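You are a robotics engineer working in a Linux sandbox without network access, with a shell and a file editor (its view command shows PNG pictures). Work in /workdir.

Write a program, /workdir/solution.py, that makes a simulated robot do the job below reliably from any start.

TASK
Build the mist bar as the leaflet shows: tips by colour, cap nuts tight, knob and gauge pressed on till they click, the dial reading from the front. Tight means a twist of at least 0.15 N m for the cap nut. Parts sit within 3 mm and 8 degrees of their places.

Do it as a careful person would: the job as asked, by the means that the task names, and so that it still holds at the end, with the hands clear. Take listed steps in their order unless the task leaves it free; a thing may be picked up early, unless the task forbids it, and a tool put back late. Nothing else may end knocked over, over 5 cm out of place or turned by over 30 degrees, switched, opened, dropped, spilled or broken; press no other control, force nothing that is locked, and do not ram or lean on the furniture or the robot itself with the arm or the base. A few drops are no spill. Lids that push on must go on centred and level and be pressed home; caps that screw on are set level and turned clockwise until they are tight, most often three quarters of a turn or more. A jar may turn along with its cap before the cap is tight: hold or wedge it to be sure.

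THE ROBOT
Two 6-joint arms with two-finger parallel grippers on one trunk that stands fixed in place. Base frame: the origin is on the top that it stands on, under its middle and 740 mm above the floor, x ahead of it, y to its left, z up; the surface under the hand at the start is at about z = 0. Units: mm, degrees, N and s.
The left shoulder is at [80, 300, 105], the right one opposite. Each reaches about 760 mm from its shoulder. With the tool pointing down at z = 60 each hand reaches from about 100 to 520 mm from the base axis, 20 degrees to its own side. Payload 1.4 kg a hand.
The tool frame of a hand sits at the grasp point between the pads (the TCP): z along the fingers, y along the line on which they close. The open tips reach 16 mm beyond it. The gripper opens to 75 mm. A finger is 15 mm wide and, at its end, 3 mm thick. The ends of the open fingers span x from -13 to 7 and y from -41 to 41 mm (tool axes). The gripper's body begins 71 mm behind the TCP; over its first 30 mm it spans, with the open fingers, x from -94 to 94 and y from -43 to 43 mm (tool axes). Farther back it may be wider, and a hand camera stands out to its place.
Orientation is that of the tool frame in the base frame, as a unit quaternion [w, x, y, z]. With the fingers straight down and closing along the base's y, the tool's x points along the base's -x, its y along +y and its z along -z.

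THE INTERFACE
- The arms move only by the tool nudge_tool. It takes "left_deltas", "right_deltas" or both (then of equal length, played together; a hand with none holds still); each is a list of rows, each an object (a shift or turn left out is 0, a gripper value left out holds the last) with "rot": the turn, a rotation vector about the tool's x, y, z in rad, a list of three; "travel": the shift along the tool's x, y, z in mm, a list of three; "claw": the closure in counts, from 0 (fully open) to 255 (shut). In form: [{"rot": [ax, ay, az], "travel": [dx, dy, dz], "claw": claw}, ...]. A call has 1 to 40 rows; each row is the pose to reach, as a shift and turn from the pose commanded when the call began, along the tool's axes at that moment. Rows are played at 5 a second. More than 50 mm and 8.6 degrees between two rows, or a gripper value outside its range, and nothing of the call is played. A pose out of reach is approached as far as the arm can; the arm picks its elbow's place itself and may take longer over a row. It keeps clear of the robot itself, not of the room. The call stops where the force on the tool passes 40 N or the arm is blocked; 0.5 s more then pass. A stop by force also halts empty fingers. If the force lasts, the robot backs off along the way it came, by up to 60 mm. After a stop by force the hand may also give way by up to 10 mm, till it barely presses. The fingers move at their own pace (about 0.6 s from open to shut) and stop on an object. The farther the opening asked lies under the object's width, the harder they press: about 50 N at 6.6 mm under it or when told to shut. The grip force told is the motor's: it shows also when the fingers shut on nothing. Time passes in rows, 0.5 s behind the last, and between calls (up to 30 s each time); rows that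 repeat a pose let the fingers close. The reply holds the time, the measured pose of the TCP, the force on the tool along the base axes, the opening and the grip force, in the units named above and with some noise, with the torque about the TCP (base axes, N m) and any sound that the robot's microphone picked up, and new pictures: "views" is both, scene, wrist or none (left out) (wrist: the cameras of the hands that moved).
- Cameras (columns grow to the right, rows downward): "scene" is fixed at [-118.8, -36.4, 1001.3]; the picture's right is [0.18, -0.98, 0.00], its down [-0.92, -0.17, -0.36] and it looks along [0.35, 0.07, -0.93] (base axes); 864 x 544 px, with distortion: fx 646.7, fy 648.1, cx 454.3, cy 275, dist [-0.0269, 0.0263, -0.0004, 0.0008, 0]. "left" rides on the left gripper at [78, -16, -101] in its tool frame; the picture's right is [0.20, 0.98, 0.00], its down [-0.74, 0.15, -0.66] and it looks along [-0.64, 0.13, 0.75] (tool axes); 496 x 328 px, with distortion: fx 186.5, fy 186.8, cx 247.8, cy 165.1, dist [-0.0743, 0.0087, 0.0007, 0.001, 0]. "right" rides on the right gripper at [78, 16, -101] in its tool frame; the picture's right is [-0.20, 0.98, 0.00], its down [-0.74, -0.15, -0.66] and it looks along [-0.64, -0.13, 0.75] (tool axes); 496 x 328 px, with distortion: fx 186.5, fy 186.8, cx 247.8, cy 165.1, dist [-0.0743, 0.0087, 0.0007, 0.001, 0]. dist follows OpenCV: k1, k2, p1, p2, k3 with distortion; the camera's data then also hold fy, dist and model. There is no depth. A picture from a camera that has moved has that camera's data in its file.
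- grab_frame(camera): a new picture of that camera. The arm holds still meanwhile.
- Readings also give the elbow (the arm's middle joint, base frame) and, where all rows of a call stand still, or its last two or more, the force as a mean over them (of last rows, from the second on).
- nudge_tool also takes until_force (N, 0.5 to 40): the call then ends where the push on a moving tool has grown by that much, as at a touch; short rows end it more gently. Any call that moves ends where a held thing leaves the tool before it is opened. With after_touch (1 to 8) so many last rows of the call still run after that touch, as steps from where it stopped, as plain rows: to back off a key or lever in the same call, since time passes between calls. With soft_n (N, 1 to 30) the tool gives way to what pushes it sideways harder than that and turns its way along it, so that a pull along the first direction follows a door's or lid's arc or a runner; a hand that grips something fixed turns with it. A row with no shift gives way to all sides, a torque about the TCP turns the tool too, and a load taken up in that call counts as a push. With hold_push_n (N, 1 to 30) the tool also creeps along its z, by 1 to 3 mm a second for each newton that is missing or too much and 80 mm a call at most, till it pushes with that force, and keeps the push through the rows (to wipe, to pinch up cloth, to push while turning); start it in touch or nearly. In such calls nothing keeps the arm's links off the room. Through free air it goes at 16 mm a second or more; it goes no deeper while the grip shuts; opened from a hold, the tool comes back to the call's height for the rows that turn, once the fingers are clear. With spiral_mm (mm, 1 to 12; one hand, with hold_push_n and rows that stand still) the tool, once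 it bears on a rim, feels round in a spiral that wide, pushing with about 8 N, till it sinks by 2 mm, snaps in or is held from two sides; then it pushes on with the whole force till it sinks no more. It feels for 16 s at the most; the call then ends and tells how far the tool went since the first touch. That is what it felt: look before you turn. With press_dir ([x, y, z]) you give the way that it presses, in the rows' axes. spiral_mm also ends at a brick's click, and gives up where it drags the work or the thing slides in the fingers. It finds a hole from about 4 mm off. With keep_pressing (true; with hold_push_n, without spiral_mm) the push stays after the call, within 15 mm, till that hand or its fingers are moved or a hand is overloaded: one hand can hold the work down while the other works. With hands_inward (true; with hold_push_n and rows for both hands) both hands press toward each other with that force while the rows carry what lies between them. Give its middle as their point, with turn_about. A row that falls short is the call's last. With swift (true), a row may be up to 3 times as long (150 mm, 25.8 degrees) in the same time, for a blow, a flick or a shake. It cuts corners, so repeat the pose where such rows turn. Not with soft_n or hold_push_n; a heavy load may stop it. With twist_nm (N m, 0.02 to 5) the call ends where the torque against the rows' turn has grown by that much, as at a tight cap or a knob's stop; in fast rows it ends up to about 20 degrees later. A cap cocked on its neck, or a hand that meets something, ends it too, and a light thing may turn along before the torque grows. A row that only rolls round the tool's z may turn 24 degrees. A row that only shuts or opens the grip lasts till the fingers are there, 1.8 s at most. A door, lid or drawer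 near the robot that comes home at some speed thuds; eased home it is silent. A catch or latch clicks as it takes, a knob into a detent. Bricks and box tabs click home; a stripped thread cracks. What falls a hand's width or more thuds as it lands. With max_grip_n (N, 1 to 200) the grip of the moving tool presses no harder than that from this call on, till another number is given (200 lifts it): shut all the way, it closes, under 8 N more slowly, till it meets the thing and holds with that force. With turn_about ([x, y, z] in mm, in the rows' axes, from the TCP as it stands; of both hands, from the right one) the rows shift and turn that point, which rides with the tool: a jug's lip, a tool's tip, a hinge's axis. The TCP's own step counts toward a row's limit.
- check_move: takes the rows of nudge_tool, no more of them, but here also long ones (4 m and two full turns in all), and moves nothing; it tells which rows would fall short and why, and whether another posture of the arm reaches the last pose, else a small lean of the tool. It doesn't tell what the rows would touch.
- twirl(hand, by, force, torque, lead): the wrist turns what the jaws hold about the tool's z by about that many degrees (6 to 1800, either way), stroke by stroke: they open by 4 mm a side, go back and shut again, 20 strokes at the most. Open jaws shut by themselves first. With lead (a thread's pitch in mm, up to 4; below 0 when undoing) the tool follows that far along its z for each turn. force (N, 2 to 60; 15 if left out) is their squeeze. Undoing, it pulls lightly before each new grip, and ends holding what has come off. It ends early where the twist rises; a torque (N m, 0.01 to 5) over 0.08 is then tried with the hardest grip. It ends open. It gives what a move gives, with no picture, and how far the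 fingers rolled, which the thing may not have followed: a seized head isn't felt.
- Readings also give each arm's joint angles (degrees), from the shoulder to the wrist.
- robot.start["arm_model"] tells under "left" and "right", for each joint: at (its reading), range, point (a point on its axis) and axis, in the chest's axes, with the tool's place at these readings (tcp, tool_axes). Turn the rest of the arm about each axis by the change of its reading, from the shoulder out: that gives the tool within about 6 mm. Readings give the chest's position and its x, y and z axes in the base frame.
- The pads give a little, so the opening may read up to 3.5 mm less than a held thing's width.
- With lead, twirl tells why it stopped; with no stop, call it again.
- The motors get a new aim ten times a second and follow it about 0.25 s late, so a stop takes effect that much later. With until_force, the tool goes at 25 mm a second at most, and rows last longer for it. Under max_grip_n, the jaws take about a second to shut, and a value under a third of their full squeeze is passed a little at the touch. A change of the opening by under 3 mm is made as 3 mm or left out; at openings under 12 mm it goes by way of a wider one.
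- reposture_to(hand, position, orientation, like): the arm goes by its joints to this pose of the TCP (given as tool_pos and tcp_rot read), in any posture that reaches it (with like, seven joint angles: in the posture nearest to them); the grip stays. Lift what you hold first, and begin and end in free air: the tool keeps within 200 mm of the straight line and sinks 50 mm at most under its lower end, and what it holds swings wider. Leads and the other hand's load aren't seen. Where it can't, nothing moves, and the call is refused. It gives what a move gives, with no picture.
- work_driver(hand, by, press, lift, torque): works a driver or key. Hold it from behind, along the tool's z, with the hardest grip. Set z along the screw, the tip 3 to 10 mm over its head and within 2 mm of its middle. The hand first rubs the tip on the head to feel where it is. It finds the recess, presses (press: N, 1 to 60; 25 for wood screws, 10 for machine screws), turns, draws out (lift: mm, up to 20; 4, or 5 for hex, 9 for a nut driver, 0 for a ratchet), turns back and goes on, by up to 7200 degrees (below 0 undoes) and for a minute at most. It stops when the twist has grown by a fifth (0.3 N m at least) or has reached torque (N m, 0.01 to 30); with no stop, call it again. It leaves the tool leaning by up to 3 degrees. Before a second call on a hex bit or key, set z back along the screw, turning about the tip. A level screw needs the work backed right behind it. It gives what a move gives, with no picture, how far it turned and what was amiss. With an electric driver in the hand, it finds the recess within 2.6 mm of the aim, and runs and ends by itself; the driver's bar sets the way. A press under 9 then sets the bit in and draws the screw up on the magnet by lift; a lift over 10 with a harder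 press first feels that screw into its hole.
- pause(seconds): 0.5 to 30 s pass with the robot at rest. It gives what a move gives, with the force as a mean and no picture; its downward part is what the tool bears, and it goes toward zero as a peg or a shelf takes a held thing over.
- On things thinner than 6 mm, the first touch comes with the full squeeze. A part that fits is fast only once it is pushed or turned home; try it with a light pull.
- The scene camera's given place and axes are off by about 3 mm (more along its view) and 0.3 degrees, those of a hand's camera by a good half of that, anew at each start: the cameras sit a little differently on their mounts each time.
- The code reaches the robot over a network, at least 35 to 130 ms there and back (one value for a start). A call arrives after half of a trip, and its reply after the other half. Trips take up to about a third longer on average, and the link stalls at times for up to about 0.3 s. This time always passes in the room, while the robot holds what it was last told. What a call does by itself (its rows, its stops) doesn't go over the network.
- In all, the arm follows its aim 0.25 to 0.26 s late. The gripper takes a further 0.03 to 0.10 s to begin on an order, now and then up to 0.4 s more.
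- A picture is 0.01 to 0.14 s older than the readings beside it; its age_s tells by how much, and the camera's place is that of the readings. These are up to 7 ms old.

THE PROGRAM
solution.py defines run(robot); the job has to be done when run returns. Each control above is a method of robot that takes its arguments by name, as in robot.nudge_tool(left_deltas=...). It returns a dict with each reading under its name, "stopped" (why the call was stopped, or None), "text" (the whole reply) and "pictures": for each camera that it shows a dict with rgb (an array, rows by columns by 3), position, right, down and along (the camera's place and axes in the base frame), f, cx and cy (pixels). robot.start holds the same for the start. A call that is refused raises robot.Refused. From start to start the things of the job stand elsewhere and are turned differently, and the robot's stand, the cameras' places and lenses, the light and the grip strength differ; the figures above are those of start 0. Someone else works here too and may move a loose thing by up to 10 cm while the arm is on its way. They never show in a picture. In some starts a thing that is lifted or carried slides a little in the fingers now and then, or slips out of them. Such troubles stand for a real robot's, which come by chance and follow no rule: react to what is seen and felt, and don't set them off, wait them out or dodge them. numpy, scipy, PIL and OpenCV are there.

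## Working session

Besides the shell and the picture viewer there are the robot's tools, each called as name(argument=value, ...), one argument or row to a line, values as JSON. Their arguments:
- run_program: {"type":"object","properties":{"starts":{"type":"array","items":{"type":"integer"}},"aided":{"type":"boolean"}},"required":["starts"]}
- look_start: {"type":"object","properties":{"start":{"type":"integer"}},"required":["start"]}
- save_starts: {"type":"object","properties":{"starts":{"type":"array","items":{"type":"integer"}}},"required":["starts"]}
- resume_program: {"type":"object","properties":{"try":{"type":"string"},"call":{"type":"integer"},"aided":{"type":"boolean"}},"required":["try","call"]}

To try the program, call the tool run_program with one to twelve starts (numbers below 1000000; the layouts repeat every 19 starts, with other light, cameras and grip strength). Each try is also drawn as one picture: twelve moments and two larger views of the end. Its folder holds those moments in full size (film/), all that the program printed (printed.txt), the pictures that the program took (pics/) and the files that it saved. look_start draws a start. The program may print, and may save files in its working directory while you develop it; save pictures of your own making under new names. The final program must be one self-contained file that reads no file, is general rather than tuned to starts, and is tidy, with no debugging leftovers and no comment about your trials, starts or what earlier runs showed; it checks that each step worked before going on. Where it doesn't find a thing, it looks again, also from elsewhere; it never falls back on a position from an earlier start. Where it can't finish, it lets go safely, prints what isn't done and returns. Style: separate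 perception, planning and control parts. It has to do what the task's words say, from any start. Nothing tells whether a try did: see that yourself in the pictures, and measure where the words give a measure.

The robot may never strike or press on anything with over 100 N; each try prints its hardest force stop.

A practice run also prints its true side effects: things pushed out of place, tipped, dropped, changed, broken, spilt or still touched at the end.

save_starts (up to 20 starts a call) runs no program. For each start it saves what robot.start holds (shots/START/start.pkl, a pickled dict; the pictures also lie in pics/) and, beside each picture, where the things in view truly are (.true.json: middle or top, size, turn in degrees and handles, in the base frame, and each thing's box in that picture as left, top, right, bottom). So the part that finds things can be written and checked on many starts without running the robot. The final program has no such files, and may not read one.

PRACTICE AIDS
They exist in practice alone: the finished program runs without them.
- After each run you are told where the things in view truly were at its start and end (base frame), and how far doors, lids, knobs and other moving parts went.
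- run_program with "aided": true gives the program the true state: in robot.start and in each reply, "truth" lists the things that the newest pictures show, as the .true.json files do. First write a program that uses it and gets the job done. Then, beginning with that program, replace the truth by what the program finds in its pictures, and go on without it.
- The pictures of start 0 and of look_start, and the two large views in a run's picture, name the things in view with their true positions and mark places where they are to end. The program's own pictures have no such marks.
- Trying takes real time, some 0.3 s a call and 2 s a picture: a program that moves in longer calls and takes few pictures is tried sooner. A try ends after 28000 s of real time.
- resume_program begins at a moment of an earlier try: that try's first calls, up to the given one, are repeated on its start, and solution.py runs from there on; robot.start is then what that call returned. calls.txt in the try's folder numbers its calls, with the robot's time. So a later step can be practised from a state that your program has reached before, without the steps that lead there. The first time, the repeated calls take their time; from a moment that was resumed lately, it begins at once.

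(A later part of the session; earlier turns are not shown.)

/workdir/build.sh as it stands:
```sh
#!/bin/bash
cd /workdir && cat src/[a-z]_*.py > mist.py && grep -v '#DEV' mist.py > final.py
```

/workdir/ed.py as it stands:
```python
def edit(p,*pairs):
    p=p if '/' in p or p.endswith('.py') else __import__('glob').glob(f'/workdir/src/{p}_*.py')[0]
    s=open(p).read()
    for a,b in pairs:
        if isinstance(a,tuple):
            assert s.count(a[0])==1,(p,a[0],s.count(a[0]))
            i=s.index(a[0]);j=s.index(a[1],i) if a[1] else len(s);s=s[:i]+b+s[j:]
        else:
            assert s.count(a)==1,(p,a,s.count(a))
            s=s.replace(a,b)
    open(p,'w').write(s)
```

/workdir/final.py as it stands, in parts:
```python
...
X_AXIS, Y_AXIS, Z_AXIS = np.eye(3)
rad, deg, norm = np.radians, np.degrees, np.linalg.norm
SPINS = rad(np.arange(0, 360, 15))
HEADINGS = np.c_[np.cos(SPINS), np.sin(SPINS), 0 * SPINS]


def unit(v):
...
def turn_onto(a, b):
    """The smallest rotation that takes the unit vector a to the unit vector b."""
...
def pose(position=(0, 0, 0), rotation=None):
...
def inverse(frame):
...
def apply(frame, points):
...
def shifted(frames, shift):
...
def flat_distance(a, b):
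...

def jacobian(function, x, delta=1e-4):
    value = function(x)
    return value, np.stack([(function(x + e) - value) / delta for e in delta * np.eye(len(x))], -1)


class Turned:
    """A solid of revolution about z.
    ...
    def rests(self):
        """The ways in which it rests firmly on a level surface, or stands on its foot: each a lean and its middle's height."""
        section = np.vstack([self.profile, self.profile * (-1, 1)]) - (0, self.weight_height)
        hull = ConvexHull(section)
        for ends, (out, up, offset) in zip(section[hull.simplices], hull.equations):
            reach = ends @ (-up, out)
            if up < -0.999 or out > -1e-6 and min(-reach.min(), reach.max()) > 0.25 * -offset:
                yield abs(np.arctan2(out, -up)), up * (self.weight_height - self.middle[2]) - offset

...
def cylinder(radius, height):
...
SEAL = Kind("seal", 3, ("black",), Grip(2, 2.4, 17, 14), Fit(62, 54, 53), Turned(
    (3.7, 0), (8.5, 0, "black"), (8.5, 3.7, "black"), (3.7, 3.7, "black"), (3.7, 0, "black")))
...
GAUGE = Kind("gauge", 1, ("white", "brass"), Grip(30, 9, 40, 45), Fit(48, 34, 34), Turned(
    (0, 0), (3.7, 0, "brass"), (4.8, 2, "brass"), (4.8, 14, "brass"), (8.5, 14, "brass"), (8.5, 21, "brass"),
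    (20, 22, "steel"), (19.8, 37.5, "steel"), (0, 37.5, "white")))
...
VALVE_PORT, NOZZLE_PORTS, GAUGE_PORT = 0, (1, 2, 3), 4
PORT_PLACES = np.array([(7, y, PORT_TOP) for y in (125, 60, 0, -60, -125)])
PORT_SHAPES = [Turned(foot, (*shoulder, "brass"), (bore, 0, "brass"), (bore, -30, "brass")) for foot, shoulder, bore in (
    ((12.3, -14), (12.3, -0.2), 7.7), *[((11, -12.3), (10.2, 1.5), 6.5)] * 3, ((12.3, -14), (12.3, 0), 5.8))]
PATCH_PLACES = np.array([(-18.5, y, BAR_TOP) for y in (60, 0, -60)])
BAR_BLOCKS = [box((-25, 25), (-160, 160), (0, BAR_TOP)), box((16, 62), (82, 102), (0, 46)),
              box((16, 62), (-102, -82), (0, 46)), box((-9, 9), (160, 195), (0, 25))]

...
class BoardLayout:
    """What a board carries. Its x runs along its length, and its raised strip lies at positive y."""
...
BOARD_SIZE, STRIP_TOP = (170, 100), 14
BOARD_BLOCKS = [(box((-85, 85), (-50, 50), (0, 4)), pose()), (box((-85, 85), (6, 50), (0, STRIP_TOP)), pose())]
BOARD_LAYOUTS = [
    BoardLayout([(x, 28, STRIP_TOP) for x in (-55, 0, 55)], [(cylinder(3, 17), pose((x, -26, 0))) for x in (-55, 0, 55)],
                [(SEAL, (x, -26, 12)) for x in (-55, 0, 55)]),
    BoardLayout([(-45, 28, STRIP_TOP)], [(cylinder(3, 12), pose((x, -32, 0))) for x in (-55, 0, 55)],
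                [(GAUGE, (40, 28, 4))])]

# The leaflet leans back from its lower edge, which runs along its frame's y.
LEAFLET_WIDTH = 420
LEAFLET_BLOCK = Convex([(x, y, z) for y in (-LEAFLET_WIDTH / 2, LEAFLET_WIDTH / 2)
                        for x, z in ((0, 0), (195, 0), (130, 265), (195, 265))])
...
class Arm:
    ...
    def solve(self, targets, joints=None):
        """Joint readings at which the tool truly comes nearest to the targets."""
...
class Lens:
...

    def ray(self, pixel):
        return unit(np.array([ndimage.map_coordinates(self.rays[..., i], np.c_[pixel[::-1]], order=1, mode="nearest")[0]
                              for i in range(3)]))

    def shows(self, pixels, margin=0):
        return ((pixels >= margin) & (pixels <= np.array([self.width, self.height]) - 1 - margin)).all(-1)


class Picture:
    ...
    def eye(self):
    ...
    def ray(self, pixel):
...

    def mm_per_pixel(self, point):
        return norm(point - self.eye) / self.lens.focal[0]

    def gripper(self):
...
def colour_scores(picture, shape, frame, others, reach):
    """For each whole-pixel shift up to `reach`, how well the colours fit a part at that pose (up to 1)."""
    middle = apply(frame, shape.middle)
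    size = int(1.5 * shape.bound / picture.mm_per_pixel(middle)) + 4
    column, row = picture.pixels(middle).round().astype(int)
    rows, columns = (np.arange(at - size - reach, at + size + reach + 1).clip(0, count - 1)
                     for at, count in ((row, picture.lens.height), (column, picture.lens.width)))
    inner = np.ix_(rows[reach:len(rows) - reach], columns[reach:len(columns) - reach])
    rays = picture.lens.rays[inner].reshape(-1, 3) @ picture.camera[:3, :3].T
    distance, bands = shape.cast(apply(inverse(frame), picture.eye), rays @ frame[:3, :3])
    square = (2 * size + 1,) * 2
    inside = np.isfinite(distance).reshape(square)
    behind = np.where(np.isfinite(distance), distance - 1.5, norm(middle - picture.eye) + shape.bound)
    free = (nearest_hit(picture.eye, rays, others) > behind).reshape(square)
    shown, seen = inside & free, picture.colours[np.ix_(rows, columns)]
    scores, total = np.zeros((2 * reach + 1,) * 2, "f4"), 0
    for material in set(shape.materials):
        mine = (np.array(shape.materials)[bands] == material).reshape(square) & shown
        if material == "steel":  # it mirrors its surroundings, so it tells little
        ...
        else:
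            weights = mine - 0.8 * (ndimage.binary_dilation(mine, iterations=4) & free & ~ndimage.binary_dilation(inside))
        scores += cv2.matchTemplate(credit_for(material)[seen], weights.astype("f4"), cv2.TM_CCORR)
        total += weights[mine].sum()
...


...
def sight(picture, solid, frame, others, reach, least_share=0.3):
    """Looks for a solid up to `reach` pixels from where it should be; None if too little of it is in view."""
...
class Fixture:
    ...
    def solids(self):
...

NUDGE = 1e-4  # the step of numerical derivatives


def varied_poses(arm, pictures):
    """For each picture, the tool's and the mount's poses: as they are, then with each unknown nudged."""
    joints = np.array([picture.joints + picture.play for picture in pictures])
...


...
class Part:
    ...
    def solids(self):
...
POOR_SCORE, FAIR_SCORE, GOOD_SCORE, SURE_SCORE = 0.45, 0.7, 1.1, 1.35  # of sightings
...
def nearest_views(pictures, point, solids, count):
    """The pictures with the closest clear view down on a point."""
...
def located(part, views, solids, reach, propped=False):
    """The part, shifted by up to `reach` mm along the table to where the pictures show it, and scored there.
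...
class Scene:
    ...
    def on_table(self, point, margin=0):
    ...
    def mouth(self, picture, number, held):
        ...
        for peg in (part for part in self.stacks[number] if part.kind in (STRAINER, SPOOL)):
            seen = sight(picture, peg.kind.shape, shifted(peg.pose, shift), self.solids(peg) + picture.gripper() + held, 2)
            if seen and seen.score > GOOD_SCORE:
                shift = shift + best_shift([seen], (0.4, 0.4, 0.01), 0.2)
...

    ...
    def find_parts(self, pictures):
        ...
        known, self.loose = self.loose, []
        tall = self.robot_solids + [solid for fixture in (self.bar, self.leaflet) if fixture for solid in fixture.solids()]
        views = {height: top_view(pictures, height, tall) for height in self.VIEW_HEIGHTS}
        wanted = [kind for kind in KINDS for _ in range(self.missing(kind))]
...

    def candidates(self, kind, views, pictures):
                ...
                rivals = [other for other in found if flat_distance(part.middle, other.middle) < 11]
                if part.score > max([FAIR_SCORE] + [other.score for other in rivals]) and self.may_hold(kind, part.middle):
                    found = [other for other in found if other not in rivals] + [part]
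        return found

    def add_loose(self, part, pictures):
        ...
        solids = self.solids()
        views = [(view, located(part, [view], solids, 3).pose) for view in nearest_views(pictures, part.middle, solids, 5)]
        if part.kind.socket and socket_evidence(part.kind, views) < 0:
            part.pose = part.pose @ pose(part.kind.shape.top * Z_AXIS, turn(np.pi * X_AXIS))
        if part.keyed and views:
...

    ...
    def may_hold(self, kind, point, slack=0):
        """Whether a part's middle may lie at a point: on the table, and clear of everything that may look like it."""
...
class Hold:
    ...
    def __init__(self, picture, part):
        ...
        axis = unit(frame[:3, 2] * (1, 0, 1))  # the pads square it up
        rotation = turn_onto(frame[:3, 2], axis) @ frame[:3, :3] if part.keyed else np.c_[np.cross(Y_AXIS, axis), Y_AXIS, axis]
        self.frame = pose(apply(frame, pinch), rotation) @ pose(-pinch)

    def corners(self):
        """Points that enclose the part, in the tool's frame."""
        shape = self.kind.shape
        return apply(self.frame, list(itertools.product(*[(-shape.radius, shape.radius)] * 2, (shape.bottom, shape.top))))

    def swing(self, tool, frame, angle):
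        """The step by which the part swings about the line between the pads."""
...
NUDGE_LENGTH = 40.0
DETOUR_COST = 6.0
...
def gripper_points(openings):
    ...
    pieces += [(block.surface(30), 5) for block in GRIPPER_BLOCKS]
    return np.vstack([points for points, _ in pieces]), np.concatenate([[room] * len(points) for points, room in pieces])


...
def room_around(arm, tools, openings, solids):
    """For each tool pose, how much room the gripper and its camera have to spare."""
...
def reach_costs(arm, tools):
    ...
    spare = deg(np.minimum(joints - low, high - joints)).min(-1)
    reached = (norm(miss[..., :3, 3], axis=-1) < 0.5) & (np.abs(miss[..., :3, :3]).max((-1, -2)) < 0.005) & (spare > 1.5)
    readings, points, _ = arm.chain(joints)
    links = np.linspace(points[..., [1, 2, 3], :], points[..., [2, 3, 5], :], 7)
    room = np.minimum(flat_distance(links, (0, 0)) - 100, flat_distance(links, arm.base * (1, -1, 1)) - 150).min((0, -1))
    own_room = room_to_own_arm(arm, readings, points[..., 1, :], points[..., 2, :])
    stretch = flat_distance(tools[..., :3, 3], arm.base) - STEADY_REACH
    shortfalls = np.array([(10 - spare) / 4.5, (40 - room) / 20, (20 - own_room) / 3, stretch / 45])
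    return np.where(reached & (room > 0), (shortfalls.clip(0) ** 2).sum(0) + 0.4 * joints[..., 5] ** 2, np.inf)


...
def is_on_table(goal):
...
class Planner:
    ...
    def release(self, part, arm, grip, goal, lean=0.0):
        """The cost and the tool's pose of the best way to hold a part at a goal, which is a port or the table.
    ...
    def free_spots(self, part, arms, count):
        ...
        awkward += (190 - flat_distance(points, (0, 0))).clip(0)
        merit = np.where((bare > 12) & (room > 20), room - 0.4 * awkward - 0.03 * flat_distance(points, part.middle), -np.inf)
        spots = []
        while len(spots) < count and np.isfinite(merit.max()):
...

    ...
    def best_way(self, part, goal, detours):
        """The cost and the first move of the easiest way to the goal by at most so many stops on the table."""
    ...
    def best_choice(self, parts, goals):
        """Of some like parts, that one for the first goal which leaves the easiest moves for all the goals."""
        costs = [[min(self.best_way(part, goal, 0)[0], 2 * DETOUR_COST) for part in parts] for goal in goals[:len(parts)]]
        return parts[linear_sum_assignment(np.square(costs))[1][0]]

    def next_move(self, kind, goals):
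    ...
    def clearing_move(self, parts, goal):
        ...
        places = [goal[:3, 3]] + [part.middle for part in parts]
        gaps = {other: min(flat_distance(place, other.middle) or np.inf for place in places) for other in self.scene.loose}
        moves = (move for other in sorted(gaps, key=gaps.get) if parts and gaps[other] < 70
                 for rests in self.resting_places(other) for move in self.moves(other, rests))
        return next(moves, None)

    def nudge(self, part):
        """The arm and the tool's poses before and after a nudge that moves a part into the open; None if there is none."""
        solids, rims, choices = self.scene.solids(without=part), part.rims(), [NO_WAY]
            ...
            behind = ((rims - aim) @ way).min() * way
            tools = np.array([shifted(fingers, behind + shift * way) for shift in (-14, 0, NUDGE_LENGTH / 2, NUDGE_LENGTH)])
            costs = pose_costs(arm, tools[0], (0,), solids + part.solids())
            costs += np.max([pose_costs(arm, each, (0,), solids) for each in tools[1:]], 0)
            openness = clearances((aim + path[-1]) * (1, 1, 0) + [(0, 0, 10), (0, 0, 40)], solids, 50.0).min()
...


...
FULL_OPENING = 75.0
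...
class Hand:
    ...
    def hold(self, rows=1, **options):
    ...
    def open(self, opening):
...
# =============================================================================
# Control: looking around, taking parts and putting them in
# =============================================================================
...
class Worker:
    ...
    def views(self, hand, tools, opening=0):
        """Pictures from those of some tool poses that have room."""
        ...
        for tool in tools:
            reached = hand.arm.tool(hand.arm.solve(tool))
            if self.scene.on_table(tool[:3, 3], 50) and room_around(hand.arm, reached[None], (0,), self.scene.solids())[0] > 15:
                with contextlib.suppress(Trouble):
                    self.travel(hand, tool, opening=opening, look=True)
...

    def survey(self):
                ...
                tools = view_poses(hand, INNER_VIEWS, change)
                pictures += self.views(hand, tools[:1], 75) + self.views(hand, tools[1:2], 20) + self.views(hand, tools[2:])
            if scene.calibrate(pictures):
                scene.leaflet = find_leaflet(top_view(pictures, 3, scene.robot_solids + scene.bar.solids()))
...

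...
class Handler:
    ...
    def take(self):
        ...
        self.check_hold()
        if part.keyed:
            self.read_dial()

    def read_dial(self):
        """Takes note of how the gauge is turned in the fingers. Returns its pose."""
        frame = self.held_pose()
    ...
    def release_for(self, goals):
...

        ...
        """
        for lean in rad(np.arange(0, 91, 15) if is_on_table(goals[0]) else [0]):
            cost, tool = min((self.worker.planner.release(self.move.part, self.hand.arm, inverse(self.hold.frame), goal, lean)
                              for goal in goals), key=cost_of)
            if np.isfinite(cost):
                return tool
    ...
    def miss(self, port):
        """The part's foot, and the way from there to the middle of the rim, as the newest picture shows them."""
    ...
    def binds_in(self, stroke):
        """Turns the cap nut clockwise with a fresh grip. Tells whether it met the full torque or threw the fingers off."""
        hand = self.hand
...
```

```bash
cd /workdir; grep -n "\.ray(\|at_height" src/*.py devkit.py; cat > tidy1.py <<'EOF'
from ed import edit
edit('a',
 ('"""The ways in which it rests firmly on a level surface, or stands on its foot: each a lean and its middle\'s height."""',
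  '"""How it may lie firmly on a level surface, or stand on its foot: each a lean and its middle\'s height."""'))
edit('b',
 ('''PORT_SHAPES = [Turned(foot, (*shoulder, "brass"), (bore, 0, "brass"), (bore, -30, "brass")) for foot, shoulder, bore in (
    ((12.3, -14), (12.3, -0.2), 7.7), *[((11, -12.3), (10.2, 1.5), 6.5)] * 3, ((12.3, -14), (12.3, 0), 5.8))]
''','''PORT_SHAPES = [Turned(foot, (*shoulder, "brass"), (bore, 0, "brass"), (bore, -30, "brass"))
               for foot, shoulder, bore in (((12.3, -14), (12.3, -0.2), 7.7),
                                            *[((11, -12.3), (10.2, 1.5), 6.5)] * len(NOZZLE_PORTS),
                                            ((12.3, -14), (12.3, 0), 5.8))]
'''),
 (('BOARD_LAYOUTS = [','\n\n# The leaflet'),'''BOARD_LAYOUTS = [
    BoardLayout(holes=[(x, 28, STRIP_TOP) for x in (-55, 0, 55)],
                pegs=[(cylinder(3, 17), pose((x, -26, 0))) for x in (-55, 0, 55)],
                seats=[(SEAL, (x, -26, 12)) for x in (-55, 0, 55)]),
    BoardLayout(holes=[(-45, 28, STRIP_TOP)],
                pegs=[(cylinder(3, 12), pose((x, -32, 0))) for x in (-55, 0, 55)],
                seats=[(GAUGE, (40, 28, 4))])]'''))
edit('c',
 (('    def ray(self, pixel):\n        return unit(np.array','    def shows'),''),
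 (('    def ray(self, pixel):\n        return self.camera','    def mm_per_pixel'),''),
 ('''            weights = mine - 0.8 * (ndimage.binary_dilation(mine, iterations=4) & free & ~ndimage.binary_dilation(inside))
''','''            around = ndimage.binary_dilation(mine, iterations=4) & free & ~ndimage.binary_dilation(inside)
            weights = mine - 0.8 * around
'''))
s=open('src/d_calibration.py').read()
s=s.replace('NUDGE = 1e-4  # the step of numerical derivatives\n\n\n','').replace('NUDGE','DELTA').replace('nudges','shifts').replace('each unknown nudged','each unknown varied')
open('src/d_calibration.py','w').write(s)
edit('a',
 ('HEADINGS = np.c_[np.cos(SPINS), np.sin(SPINS), 0 * SPINS]\n','HEADINGS = np.c_[np.cos(SPINS), np.sin(SPINS), 0 * SPINS]\nDELTA = 1e-4  # the step of numerical derivatives\n'),
 ('''def jacobian(function, x, delta=1e-4):
    value = function(x)
    return value, np.stack([(function(x + e) - value) / delta for e in delta * np.eye(len(x))], -1)''',
 '''def jacobian(function, x):
    value = function(x)
    return value, np.stack([(function(x + step) - value) / DELTA for step in DELTA * np.eye(len(x))], -1)'''))
edit('e',
 ('''            seen = sight(picture, peg.kind.shape, shifted(peg.pose, shift), self.solids(peg) + picture.gripper() + held, 2)
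''','''            others = self.solids(without=peg) + picture.gripper() + held
            seen = sight(picture, peg.kind.shape, shifted(peg.pose, shift), others, 2)
'''),
 ('''        tall = self.robot_solids + [solid for fixture in (self.bar, self.leaflet) if fixture for solid in fixture.solids()]
''','''        tall = self.robot_solids + self.bar.solids() + (self.leaflet.solids() if self.leaflet else [])
'''),
 ('''                if part.score > max([FAIR_SCORE] + [other.score for other in rivals]) and self.may_hold(kind, part.middle):
''','''                needed = max([FAIR_SCORE] + [other.score for other in rivals])
                if part.score > needed and self.may_hold(kind, part.middle):
'''),
 ('''        views = [(view, located(part, [view], solids, 3).pose) for view in nearest_views(pictures, part.middle, solids, 5)]
''','''        views = [(view, located(part, [view], solids, 3).pose)
                 for view in nearest_views(pictures, part.middle, solids, 5)]
'''),
 ('''        rotation = turn_onto(frame[:3, 2], axis) @ frame[:3, :3] if part.keyed else np.c_[np.cross(Y_AXIS, axis), Y_AXIS, axis]
''','''        if part.keyed:
            rotation = turn_onto(frame[:3, 2], axis) @ frame[:3, :3]
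        else:
            rotation = np.c_[np.cross(Y_AXIS, axis), Y_AXIS, axis]
'''),
 ('''        shape = self.kind.shape
        return apply(self.frame, list(itertools.product(*[(-shape.radius, shape.radius)] * 2, (shape.bottom, shape.top))))
''','''        shape = self.kind.shape
        sides = -shape.radius, shape.radius
        return apply(self.frame, list(itertools.product(sides, sides, (shape.bottom, shape.top))))
'''))
edit('f',
 ('''    return np.vstack([points for points, _ in pieces]), np.concatenate([[room] * len(points) for points, room in pieces])
''','''    clouds, rooms = zip(*pieces)
    return np.vstack(clouds), np.repeat(rooms, [len(cloud) for cloud in clouds])
'''),
 ('''    reached = (norm(miss[..., :3, 3], axis=-1) < 0.5) & (np.abs(miss[..., :3, :3]).max((-1, -2)) < 0.005) & (spare > 1.5)
''','''    reached = (norm(miss[..., :3, 3], axis=-1) < 0.5) & (np.abs(miss[..., :3, :3]).max((-1, -2)) < 0.005)
'''),
 ('''    room = np.minimum(flat_distance(links, (0, 0)) - 100, flat_distance(links, arm.base * (1, -1, 1)) - 150).min((0, -1))
''','''    other_base = arm.base * (1, -1, 1)
    room = np.minimum(flat_distance(links, (0, 0)) - 100, flat_distance(links, other_base) - 150).min((0, -1))
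'''),
 ('''    return np.where(reached & (room > 0), (shortfalls.clip(0) ** 2).sum(0) + 0.4 * joints[..., 5] ** 2, np.inf)
''','''    costs = (shortfalls.clip(0) ** 2).sum(0) + 0.4 * joints[..., 5] ** 2
    return np.where(reached & (spare > 1.5) & (room > 0), costs, np.inf)
'''),
 ('''        merit = np.where((bare > 12) & (room > 20), room - 0.4 * awkward - 0.03 * flat_distance(points, part.middle), -np.inf)
''','''        merit = room - 0.4 * awkward - 0.03 * flat_distance(points, part.middle)
        merit[(bare <= 12) | (room <= 20)] = -np.inf
'''),
 ('''        costs = [[min(self.best_way(part, goal, 0)[0], 2 * DETOUR_COST) for part in parts] for goal in goals[:len(parts)]]
''','''        costs = [[min(self.best_way(part, goal, 0)[0], 2 * DETOUR_COST) for part in parts]
                 for goal in goals[:len(parts)]]
'''),
 ('''        gaps = {other: min(flat_distance(place, other.middle) or np.inf for place in places) for other in self.scene.loose}
''','''        gaps = {other: min(flat_distance(place, other.middle) or np.inf for place in places)
                for other in self.scene.loose}
'''),
 ('"""The arm and the tool\'s poses before and after a nudge that moves a part into the open; None if there is none."""',
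  '"""The arm and the tool\'s first and last pose for nudging a part into the open; None if it can\'t be done."""'),
 ('''            tools = np.array([shifted(fingers, behind + shift * way) for shift in (-14, 0, NUDGE_LENGTH / 2, NUDGE_LENGTH)])
''','''            tools = np.array([shifted(fingers, behind + shift * way)
                              for shift in (-14, 0, NUDGE_LENGTH / 2, NUDGE_LENGTH)])
'''))
edit('h',
 ('# Control: looking around, taking parts and putting them in','# Control: going over the table and looking around'),
 ('''            reached = hand.arm.tool(hand.arm.solve(tool))
            if self.scene.on_table(tool[:3, 3], 50) and room_around(hand.arm, reached[None], (0,), self.scene.solids())[0] > 15:
''','''            room = room_around(hand.arm, hand.arm.tool(hand.arm.solve(tool[None])), (0,), self.scene.solids())[0]
            if self.scene.on_table(tool[:3, 3], 50) and room > 15:
'''),
 ('''                pictures += self.views(hand, tools[:1], 75) + self.views(hand, tools[1:2], 20) + self.views(hand, tools[2:])
''','''                pictures += self.views(hand, tools[:1], FULL_OPENING) + self.views(hand, tools[1:2], 20)
                pictures += self.views(hand, tools[2:])
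'''))
edit('i',
 ('''        for lean in rad(np.arange(0, 91, 15) if is_on_table(goals[0]) else [0]):
            cost, tool = min((self.worker.planner.release(self.move.part, self.hand.arm, inverse(self.hold.frame), goal, lean)
                              for goal in goals), key=cost_of)
''','''        planner, move, grip = self.worker.planner, self.move, inverse(self.hold.frame)
        for lean in rad(np.arange(0, 91, 15) if is_on_table(goals[0]) else [0]):
            cost, tool = min((planner.release(move.part, move.arm, grip, goal, lean) for goal in goals), key=cost_of)
'''),
 ('"""Turns the cap nut clockwise with a fresh grip. Tells whether it met the full torque or threw the fingers off."""',
  '"""Turns the cap nut clockwise in a new grip. Tells whether it met the full torque or threw the fingers off."""'))
EOF
python tidy1.py && ./build.sh && python lint.py; grep -n "jacobian(" final.py; python -m pyflakes final.py 2>&1 | head; grep -n -i "trace\|truth\|case(\|shot(\|snap(\|open(\|import " final.py
```

```text
src/c_pictures.py:86:        return self.camera[:3, :3] @ self.lens.ray(pixel)
src/c_pictures.py:88:    def at_height(self, pixel, height):
src/c_pictures.py:90:        ray = self.ray(pixel)
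once: ['run']
2486 lines
128:def jacobian(function, x):
763:        _, slopes = jacobian(lambda each: (picture.pixels(apply(moved(frame, each @ motions), outline.points))
1062:            pixel, slopes = jacobian(seen.picture.pixels, seen.point + shift)
python3.13: No module named pyflakes
9:import contextlib
10:import itertools
11:from dataclasses import dataclass, field
12:from functools import cached_property, lru_cache
13:from operator import itemgetter
15:import cv2
16:import numpy as np
17:from scipy import ndimage
18:from scipy.optimize import linear_sum_assignment
19:from scipy.spatial import ConvexHull
20:from scipy.spatial.transform import Rotation
1961:    def open(self, opening):
2223:            self.hand.open(self.kind.grip.width + spare)
2367:        hand.open(self.kind.grip.width + 9)
```

```bash
cd /workdir; grep -n "field" final.py; python - <<'EOF'
import ast,collections
src=open('/workdir/final.py').read()
t=ast.parse(src)
names=collections.Counter(n.id for n in ast.walk(t) if isinstance(n,ast.Name))
for n in ast.walk(t):
    if isinstance(n,(ast.Import,ast.ImportFrom)):
        for a in n.names:
            nm=a.asname or a.name
            if not names[nm]: print('unused import',nm)
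# unused locals
for f in ast.walk(t):
    if isinstance(f,ast.FunctionDef):
        st={n.id for n in ast.walk(f) if isinstance(n,ast.Name) and isinstance(n.ctx,ast.Store)}
        ld={n.id for n in ast.walk(f) if isinstance(n,ast.Name) and isinstance(n.ctx,ast.Load)}
        args={a.arg for a in f.args.args}-{'self'}
        u=(st|args)-ld-{'_'}
        if u: print(f.name,f.lineno,u)
# attributes set but never read
st=collections.Counter(n.attr for n in ast.walk(t) if isinstance(n,ast.Attribute) and isinstance(n.ctx,ast.Store))
ld=collections.Counter(n.attr for n in ast.walk(t) if isinstance(n,ast.Attribute) and isinstance(n.ctx,ast.Load))
print([a for a in st if not ld[a]])
EOF
cat dev_drop.py; cat tr.sh
```

```text
11:from dataclasses import dataclass, field
unused import field
[]
import sys
sys.path.insert(0,'/workdir')
import devkit,mist,numpy as np
from mist import *
KEEP=lambda s:s[1] in (0,2,4)
DROPS=[STRAINER,SEAL,*TIPS.values(),NUT,SPOOL,KNOB,GAUGE]
def run(robot):
    r=devkit.begin(robot);rng=np.random.default_rng(int(abs(robot.start['left_tool_pos'][2])*10));drops=list(DROPS)
    steps=mist.leaflet_steps;mist.leaflet_steps=lambda c:[s for s in steps(c) if KEEP(s)]
    carry=Handler.carry
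    def dropping(s,goals,height):
        if s.kind in drops and not is_on_table(goals[0]):
            drops.remove(s.kind);h=s.hand;a=h.tool[:3,3];b=goals[0][:3,3];p=a+(b-a)*rng.uniform(.2,.8)
            s.worker.travel(h,pose(np.r_[p[:2],30],pointing(heading_of(p-h.arm.base),rng.uniform(.2,.7))),[s.hold.corners()])
            mist.trace('FORCED DROP',s.kind.name,h.tool[:3,3]);h.open(60);h.close(20);raise Trouble('dropped')
        return carry(s,goals,height)
    Handler.carry=dropping
    nm=Planner.next_move;ini={}
    def only_dropped(s,kind,goal):
        ps=[p for p in s.scene.loose if p.kind is kind]
        if kind not in ini: ini[kind]=[p.middle for p in ps];return nm(s,kind,goal)
        new=[p for p in ps if min(norm(p.middle-m) for m in ini[kind])>8];old={p:p.score for p in ps}
        if new:
            for p in ps: p.score=1.5 if p in new else .1
        try: return nm(s,kind,goal)
        finally:
            for p in ps: p.score=old[p]
    Planner.next_move=only_dropped
    try: mist.run(r)
    finally: devkit.end()
#!/bin/bash
# troubles with the move they belong to; $1 = run glob, $2 = lines of context
for d in runs/$1; do echo "== $d $(grep -a '^sightings' $d/log.txt)"; grep -v "torque grew" $d/log.txt | awk -v n=${2:-1} '/^[a-z ]+ [0-4] (left|right)/{m=$0} {b[NR]=$0} /TROUBLE|NO MOVE/{print m; for(i=NR-n;i<=NR;i++) print "    " b[i]}' | cut -c1-${3:-190}; done
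```

```bash
cd /workdir; python - <<'EOF'
from ed import edit
edit('a',('from dataclasses import dataclass, field','from dataclasses import dataclass'))
EOF
./build.sh; cp dev_drop.py solution.py; python -c "import mist" && echo ok
```

```text
ok
```

run_program(
  starts=[53,54,55,56],
  aided=true,
)

```text
start 53: the program ran to its end; ended at 3431 s after 1297 calls; force stops 0; side effects: none; picture: runs/041_start53/film.png
truly, at the start (base frame, mm): green strainer middle [155.0, 194.0, 18.0], turned -177.0 degrees; black seal middle [232.0, 245.0, 14.0], turned -90.0 degrees; green strainer middle [195.0, 9.0, 18.0], turned 89.0 degrees; black seal middle [232.0, 190.0, 14.0], turned -90.0 degrees; yellow spray tip middle [176.0, -65.0, 9.0], turned -82.0 degrees; green strainer middle [375.0, 212.0, 18.0], turned -165.0 degrees; black seal middle [232.0, 135.0, 14.0], turned -90.0 degrees; brass valve spool middle [160.0, 131.0, 19.0], turned -12.0 degrees; cap nut middle [291.0, 54.0, 13.0], turned -100.0 degrees; cap nut middle [283.0, 1.0, 13.0], turned -76.0 degrees; orange valve knob middle [392.0, 276.0, 9.0], turned -105.0 degrees; pressure gauge middle [216.0, -278.0, 23.0], turned -115.0 degrees; strainer board middle [258.0, 190.0, 9.0], turned -90.0 degrees; tip board middle [208.0, -230.0, 7.0], turned -115.0 degrees; leaflet middle [586.0, 108.0, 133.0], turned -80.0 degrees
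truly, at the end (base frame, mm): green strainer middle [155.0, 194.0, 18.0], turned -177.0 degrees; black seal middle [232.0, 245.0, 14.0], turned -90.0 degrees; red spray tip middle [155.0, -241.0, 13.0], turned -152.0 degrees; green strainer middle [377.0, -10.0, 44.0], turned 72.0 degrees; black seal middle [377.0, -10.0, 55.0], turned -85.0 degrees; yellow spray tip middle [325.0, -4.0, 7.0], turned -113.0 degrees; black seal middle [336.0, 37.0, 7.0], turned -138.0 degrees; blue spray tip middle [179.0, -216.0, 13.0], turned -115.0 degrees; cap nut middle [292.0, 52.0, 13.0], turned -100.0 degrees; cap nut middle [276.0, -6.0, 13.0], turned -78.0 degrees; cap nut middle [288.0, -67.0, 13.0], turned -75.0 degrees; orange valve knob middle [377.0, 115.0, 57.0], turned 46.0 degrees; pressure gauge middle [377.0, -135.0, 53.0], turned -90.0 degrees; tip board middle [208.0, -230.0, 7.0], turned -115.0 degrees; strainer board middle [258.0, 190.0, 9.0], turned -90.0 degrees; leaflet middle [586.0, 108.0, 133.0], turned -80.0 degrees
Trying again, as dropped.
Trying again, as dropped.
Trying again, as dropped.
Trying again, as the fingers did not close on the yellow tip.
Trying again, as the fingers did not close on the yellow tip.
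Trying again, as the fingers did not close on the yellow tip.
Trying again, as the fingers did not close on the yellow tip.
Trying again, as the fingers did not close on the yellow tip.
Trying again, as the fingers did not close on the yellow tip.
Trying again, as the fingers did not close on the yellow tip.
Trying again, as the fingers did not close on the yellow tip.
Trying again, as the fingers did not close on the yellow tip.
Trying again, as the fingers did not close on the yellow tip.
Trying again, as the fingers did not close on the yellow tip.
Trying again, as the fingers did not close on the yellow tip.
Trying again, as the fingers did not close on the yellow tip.
Trying again, as the fingers did not close on the yellow tip.
Trying again, as the fingers did not close on the yellow tip.
Not done: the yellow tip on port 3 from the left.
Not done: the cap nut on port 3 from the left.
Trying again, as dropped.
Trying again, as dropped.
Trying again, as dropped.
Trying again, as the right hand was stopped in row 6 (right hand): the held thing left the tool; the commanded pose is now the measured one.
Trying again, as the right hand was stopped in row 6 (right hand): the held thing left the tool; the commanded pose is now the measured one.

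start 54: the program ran to its end; ended at 1796 s after 813 calls; force stops 0; side effects: none; picture: runs/041_start54/film.png
truly, at the start (base frame, mm): green strainer middle [395.0, 123.0, 18.0], turned 84.0 degrees; black seal middle [154.0, 238.0, 14.0], turned -95.0 degrees; red spray tip middle [180.0, -275.0, 13.0], turned -88.0 degrees; green strainer middle [92.0, -76.0, 18.0], turned -159.0 degrees; black seal middle [149.0, 183.0, 14.0], turned -95.0 degrees; yellow spray tip middle [161.0, -69.0, 9.0], turned 72.0 degrees; black seal middle [144.0, 129.0, 14.0], turned -95.0 degrees; brass valve spool middle [324.0, -225.0, 19.0], turned -30.0 degrees; cap nut middle [171.0, 46.0, 13.0], turned -114.0 degrees; cap nut middle [191.0, -15.0, 13.0], turned -83.0 degrees; cap nut middle [255.0, -51.0, 13.0], turned -91.0 degrees; orange valve knob middle [298.0, 239.0, 9.0], turned 119.0 degrees; pressure gauge middle [240.0, -258.0, 23.0], turned -88.0 degrees; tip board middle [210.0, -219.0, 7.0], turned -88.0 degrees; strainer board middle [175.0, 181.0, 9.0], turned -95.0 degrees; leaflet middle [547.0, 25.0, 133.0], turned -88.0 degrees
truly, at the end (base frame, mm): black seal middle [154.0, 238.0, 14.0], turned -95.0 degrees; red spray tip middle [180.0, -275.0, 13.0], turned -88.0 degrees; black seal middle [149.0, 183.0, 14.0], turned -95.0 degrees; green strainer middle [287.0, -104.0, 18.0], turned 158.0 degrees; blue spray tip middle [198.0, -237.0, 13.0], turned 92.0 degrees; cap nut middle [233.0, -29.0, 15.0], turned -53.0 degrees; cap nut middle [255.0, -52.0, 13.0], turned -92.0 degrees; orange valve knob middle [327.0, 115.0, 57.0], turned 52.0 degrees; pressure gauge middle [327.0, -135.0, 53.0], turned -90.0 degrees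; tip board middle [210.0, -219.0, 7.0], turned -88.0 degrees; strainer board middle [175.0, 181.0, 9.0], turned -95.0 degrees
Trying again, as dropped.
Trying again, as dropped.
Trying again, as dropped.
Trying again, as dropped.
Trying again, as dropped.
Trying again, as dropped.
Trying again, as dropped.

start 55: the program ran to its end; ended at 2423 s after 1055 calls; force stops 0; side effects: none; picture: runs/041_start55/film.png
truly, at the start (base frame, mm): green strainer middle [242.0, -187.0, 18.0], turned -21.0 degrees; red spray tip middle [284.0, -379.0, 13.0], turned -99.0 degrees; green strainer middle [366.0, 173.0, 18.0], turned -162.0 degrees; yellow spray tip middle [304.0, -256.0, 13.0], turned -124.0 degrees; green strainer middle [281.0, -207.0, 18.0], turned -28.0 degrees; black seal middle [165.0, 95.0, 14.0], turned -111.0 degrees; blue spray tip middle [292.0, -325.0, 13.0], turned -99.0 degrees; brass valve spool middle [185.0, -394.0, 19.0], turned 136.0 degrees; cap nut middle [270.0, 5.0, 13.0], turned -105.0 degrees; cap nut middle [294.0, -54.0, 13.0], turned -114.0 degrees; cap nut middle [258.0, -135.0, 13.0], turned -26.0 degrees; orange valve knob middle [319.0, 241.0, 9.0], turned 88.0 degrees; pressure gauge middle [345.0, -374.0, 23.0], turned -99.0 degrees; tip board middle [324.0, -330.0, 7.0], turned -99.0 degrees; strainer board middle [209.0, 137.0, 9.0], turned -111.0 degrees; leaflet middle [615.0, 10.0, 133.0], turned -92.0 degrees
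truly, at the end (base frame, mm): green strainer middle [242.0, -187.0, 18.0], turned -21.0 degrees; black seal middle [204.0, 198.0, 14.0], turned -111.0 degrees; red spray tip middle [225.0, -480.0, 9.0], turned -175.0 degrees; green strainer middle [370.0, 152.0, 8.0], turned -168.0 degrees; black seal middle [317.0, -59.0, 3.0], turned -76.0 degrees; blue spray tip middle [181.0, -355.0, 7.0], turned -1.0 degrees; cap nut middle [377.0, -60.0, 50.0], turned -71.0 degrees; cap nut middle [294.0, -54.0, 13.0], turned -114.0 degrees; cap nut middle [257.0, -135.0, 13.0], turned -28.0 degrees; orange valve knob middle [377.0, 65.0, 57.0], turned -65.0 degrees; pressure gauge middle [377.0, -185.0, 53.0], turned -91.0 degrees; tip board middle [324.0, -330.0, 7.0], turned -99.0 degrees; strainer board middle [209.0, 137.0, 9.0], turned -111.0 degrees
Trying again, as dropped.
Trying again, as dropped.
Trying again, as the right hand was stopped in row 2 (right hand): the held thing left the tool; the commanded pose is now the measured one.
Trying again, as the fingers did not close on the seal.
Trying again, as dropped.
Trying again, as the yellow tip is not where it was.
Trying again, as dropped.
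Trying again, as dropped.
Trying again, as dropped.
Trying again, as dropped.

start 56: the program ran to its end; ended at 1766 s after 807 calls; force stops 0; side effects: none; picture: runs/041_start56/film.png
truly, at the start (base frame, mm): black seal middle [189.0, 101.0, 14.0], turned -86.0 degrees; red spray tip middle [192.0, -427.0, 13.0], turned 167.0 degrees; green strainer middle [139.0, -22.0, 18.0], turned 68.0 degrees; black seal middle [193.0, 46.0, 14.0], turned -86.0 degrees; yellow spray tip middle [189.0, -340.0, 13.0], turned -80.0 degrees; green strainer middle [372.0, 4.0, 18.0], turned -160.0 degrees; blue spray tip middle [198.0, -394.0, 13.0], turned -80.0 degrees; brass valve spool middle [120.0, -120.0, 19.0], turned 92.0 degrees; cap nut middle [252.0, -137.0, 13.0], turned -96.0 degrees; cap nut middle [247.0, -259.0, 13.0], turned -96.0 degrees; orange valve knob middle [353.0, 217.0, 9.0], turned -82.0 degrees; pressure gauge middle [264.0, -423.0, 23.0], turned -80.0 degrees; leaflet middle [531.0, -229.0, 133.0], turned -85.0 degrees; tip board middle [230.0, -388.0, 7.0], turned -80.0 degrees; strainer board middle [218.0, 48.0, 9.0], turned -86.0 degrees
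truly, at the end (base frame, mm): black seal middle [325.0, -62.0, 36.0], turned 138.0 degrees; red spray tip middle [192.0, -427.0, 13.0], turned 167.0 degrees; yellow spray tip middle [327.0, -161.0, 66.0], turned 110.0 degrees; blue spray tip middle [198.0, -394.0, 13.0], turned -80.0 degrees; cap nut middle [100.0, -91.0, 15.0], turned -178.0 degrees; cap nut middle [252.0, -137.0, 13.0], turned -96.0 degrees; cap nut middle [327.0, -160.0, 51.0], turned -168.0 degrees; orange valve knob middle [327.0, -35.0, 57.0], turned -118.0 degrees; pressure gauge middle [327.0, -285.0, 53.0], turned -91.0 degrees; tip board middle [230.0, -388.0, 7.0], turned -80.0 degrees; leaflet middle [531.0, -229.0, 133.0], turned -85.0 degrees; strainer board middle [218.0, 48.0, 9.0], turned -86.0 degrees
Trying again, as dropped.
Trying again, as dropped.
Trying again, as dropped.
Trying again, as dropped.
Trying again, as dropped.
Trying again, as dropped.
Trying again, as dropped.
Trying again, as the right hand was stopped in row 5 (right hand): the held thing left the tool; the commanded pose is now the measured one.
```

```bash
cd /workdir; grep -a -n "yellow tip\|FORCED\|TROUBLE" runs/041_start53/log.txt | cut -c1-200 | head -30; awk '/FORCED DROP yellow/{f=1} f{print; n++} n>45{exit}' runs/041_start53/log.txt | cut -c1-200
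```

```text
11:FORCED DROP strainer [374.56  54.35 123.28]
12:TROUBLE dropped 43
39:FORCED DROP seal [332.6   34.78 104.85]
40:TROUBLE dropped 121
65:yellow tip 2 right 60/10 45/10 cost 1.6 [174.21 -65.14   8.9 ] -> [376.63 -10.05  57.  ] call 189
73:FORCED DROP yellow tip [312.72 -28.84 112.58]
74:TROUBLE dropped 209
76:   propped yellow tip [348.45   2.77  41.89] 0.49 [348.45   2.77  41.89] 0.00
80:yellow tip 2 left -61/42 -45/42 cost 18.7 [327.77   3.07   6.65] -> [185.89   6.11   8.75] call 236
87:TROUBLE the fingers did not close on the yellow tip 246
92:yellow tip 2 left -57/42 -90/42 cost 21.7 [326.77   1.09   6.65] -> [192.   -39.35   8.75] call 277
98:TROUBLE the fingers did not close on the yellow tip 285
101:yellow tip 2 left -56/42 -135/42 cost 26.5 [327.13   1.02   6.65] -> [198.11   6.11   8.75] call 316
106:TROUBLE the fingers did not close on the yellow tip 323
111:yellow tip 2 left -57/42 -90/42 cost 30.7 [326.37   1.45   6.65] -> [192.   -39.35   8.75] call 359
120:TROUBLE the fingers did not close on the yellow tip 370
125:yellow tip 2 left -52/42 -45/42 cost 36.2 [326.85  -0.2    6.65] -> [185.89   6.11   8.75] call 400
130:TROUBLE the fingers did not close on the yellow tip 407
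136:yellow tip 2 left -54/42 -135/42 cost 39.5 [326.08  -0.16   6.65] -> [198.11   6.11   8.75] call 438
146:TROUBLE the fingers did not close on the yellow tip 450
151:yellow tip 2 left -49/42 -90/42 cost 40.7 [326.52  -0.21   6.65] -> [192.   -39.35   8.75] call 481
156:TROUBLE the fingers did not close on the yellow tip 488
164:yellow tip 2 left -54/42 -45/42 cost 47.7 [325.46   0.5    6.65] -> [185.89   6.11   8.75] call 524
169:TROUBLE the fingers did not close on the yellow tip 531
173:yellow tip 2 left -52/42 -90/42 cost 51.7 [326.28  -0.49   6.65] -> [192.   -39.35   8.75] call 561
178:TROUBLE the fingers did not close on the yellow tip 568
182:yellow tip 2 left -52/42 -135/42 cost 55.5 [326.42   0.09   6.65] -> [198.11   6.11   8.75] call 599
187:TROUBLE the fingers did not close on the yellow tip 606
192:yellow tip 2 left -51/42 -45/42 cost 60.2 [325.21  -2.63   6.65] -> [185.89   6.11   8.75] call 637
197:TROUBLE the fingers did not close on the yellow tip 644
FORCED DROP yellow tip [312.72 -28.84 112.58]
TROUBLE dropped 209
LOOK AGAIN 212
   propped yellow tip [348.45   2.77  41.89] 0.49 [348.45   2.77  41.89] 0.00
   propped spool [331.52  -3.78   6.9 ] 0.80 [334.61  -3.13   3.22] 0.92
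   propped seal [423.17 -96.19   1.85] 1.16 [ 426.14 -101.37    2.09] 0.00
   propped seal [335.83  36.68   1.85] 0.88 [335.    37.67   2.98] 0.91
yellow tip 2 left -61/42 -45/42 cost 18.7 [327.77   3.07   6.65] -> [185.89   6.11   8.75] call 236
   track 1.54 (-2.2 -2.8 -0.0) T(3.7 -1.6 0.4) t101 z-6-19
   track 1.66 (-1.5 0.3 -0.0) T(4.2 -3.1 0.4) t101 z-6-19
  floor 1.5 err -1.2 [-2.5, 2.5, 2.7]
   track 1.68 (0.1 0.5 0.0) T(3.7 -3.3 1.5) t101 z-6-19 old
   track 1.68 (-0.0 -0.1 -0.0) T(3.7 -3.2 1.5) t101 z-6-19 old
  take tries 2 miss [ 0.64 -0.17  0.57]
TROUBLE the fingers did not close on the yellow tip 246
LOOK AGAIN 251
   propped seal [338.46  37.22   1.85] 0.79 [336.94  35.31   7.63] 0.68
   propped seal [424.22  91.95   1.85] 0.68 [426.99  84.08   0.45] 0.00
   propped seal [423.25  73.74   1.85] 0.76 [426.08  80.05   2.04] 0.00
yellow tip 2 left -57/42 -90/42 cost 21.7 [326.77   1.09   6.65] -> [192.   -39.35   8.75] call 277
   track 1.64 (-3.0 -1.9 -0.0) T(4.4 -1.5 0.4) t101 z-6-19
   track 1.69 (-2.2 0.2 -0.0) T(5.4 -3.5 0.4) t101 z-6-19
   track 1.69 (-1.8 0.0 -0.0) T(6.4 -4.9 0.4) t101 z-6-19 old
   track 1.68 (0.0 0.0 0.0) T(6.4 -4.9 0.4) t101 z-6-19 old
  take tries 2 miss [-0.93 -0.08 -0.36]
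TROUBLE the fingers did not close on the yellow tip 285
LOOK AGAIN 290
   propped seal [339.16  35.13   1.85] 0.65 [338.45  35.19   5.2 ] 0.68
yellow tip 2 left -56/42 -135/42 cost 26.5 [327.13   1.02   6.65] -> [198.11   6.11   8.75] call 316
   track 1.59 (-3.3 -2.0 -0.0) T(4.4 -1.7 0.4) t101 z-6-19
   track 1.68 (-1.8 0.0 -0.0) T(5.4 -3.2 0.4) t101 z-6-19
   track 1.68 (-0.1 -0.0 -0.0) T(5.4 -3.3 0.4) t101 z-6-19 old
  take tries 1 miss [ 0.17 -0.29 -0.42]
TROUBLE the fingers did not close on the yellow tip 323
LOOK AGAIN 328
   propped cap nut [  91.98 -260.77   15.8 ] 0.84 [  84.67 -263.03   16.  ] 0.00
   propped blue tip [350.15 -62.14  39.64] 0.63 [346.04 -63.35  48.15] 0.00
   propped seal [337.21  37.99   1.85] 0.87 [334.81  37.22   5.31] 1.02
yellow tip 2 left -57/42 -90/42 cost 30.7 [326.37   1.45   6.65] -> [192.   -39.35   8.75] call 359
   track 1.56 (-2.3 -2.0 -0.0) T(4.6 -1.3 0.4) t101 z-6-19
   track 1.69 (-1.7 -0.4 -0.0) T(5.8 -2.6 0.4) t101 z-6-19
   track 1.69 (-0.1 0.1 -0.0) T(5.8 -2.7 0.4) t101 z-6-19 old
   track 1.69 (-0.0 0.0 -0.0) T(5.8 -2.7 0.4) t101 z-6-19 old
   track 1.69 (-0.0 0.0 -0.0) T(5.8 -2.8 0.4) t101 z-6-19 old
   track 1.69 (0.0 0.0 -0.0) T(5.7 -2.8 0.4) t101 z-6-19 old
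   track 1.69 (0.0 -0.0 -0.0) T(5.7 -2.8 0.4) t101 z-6-19 old
```

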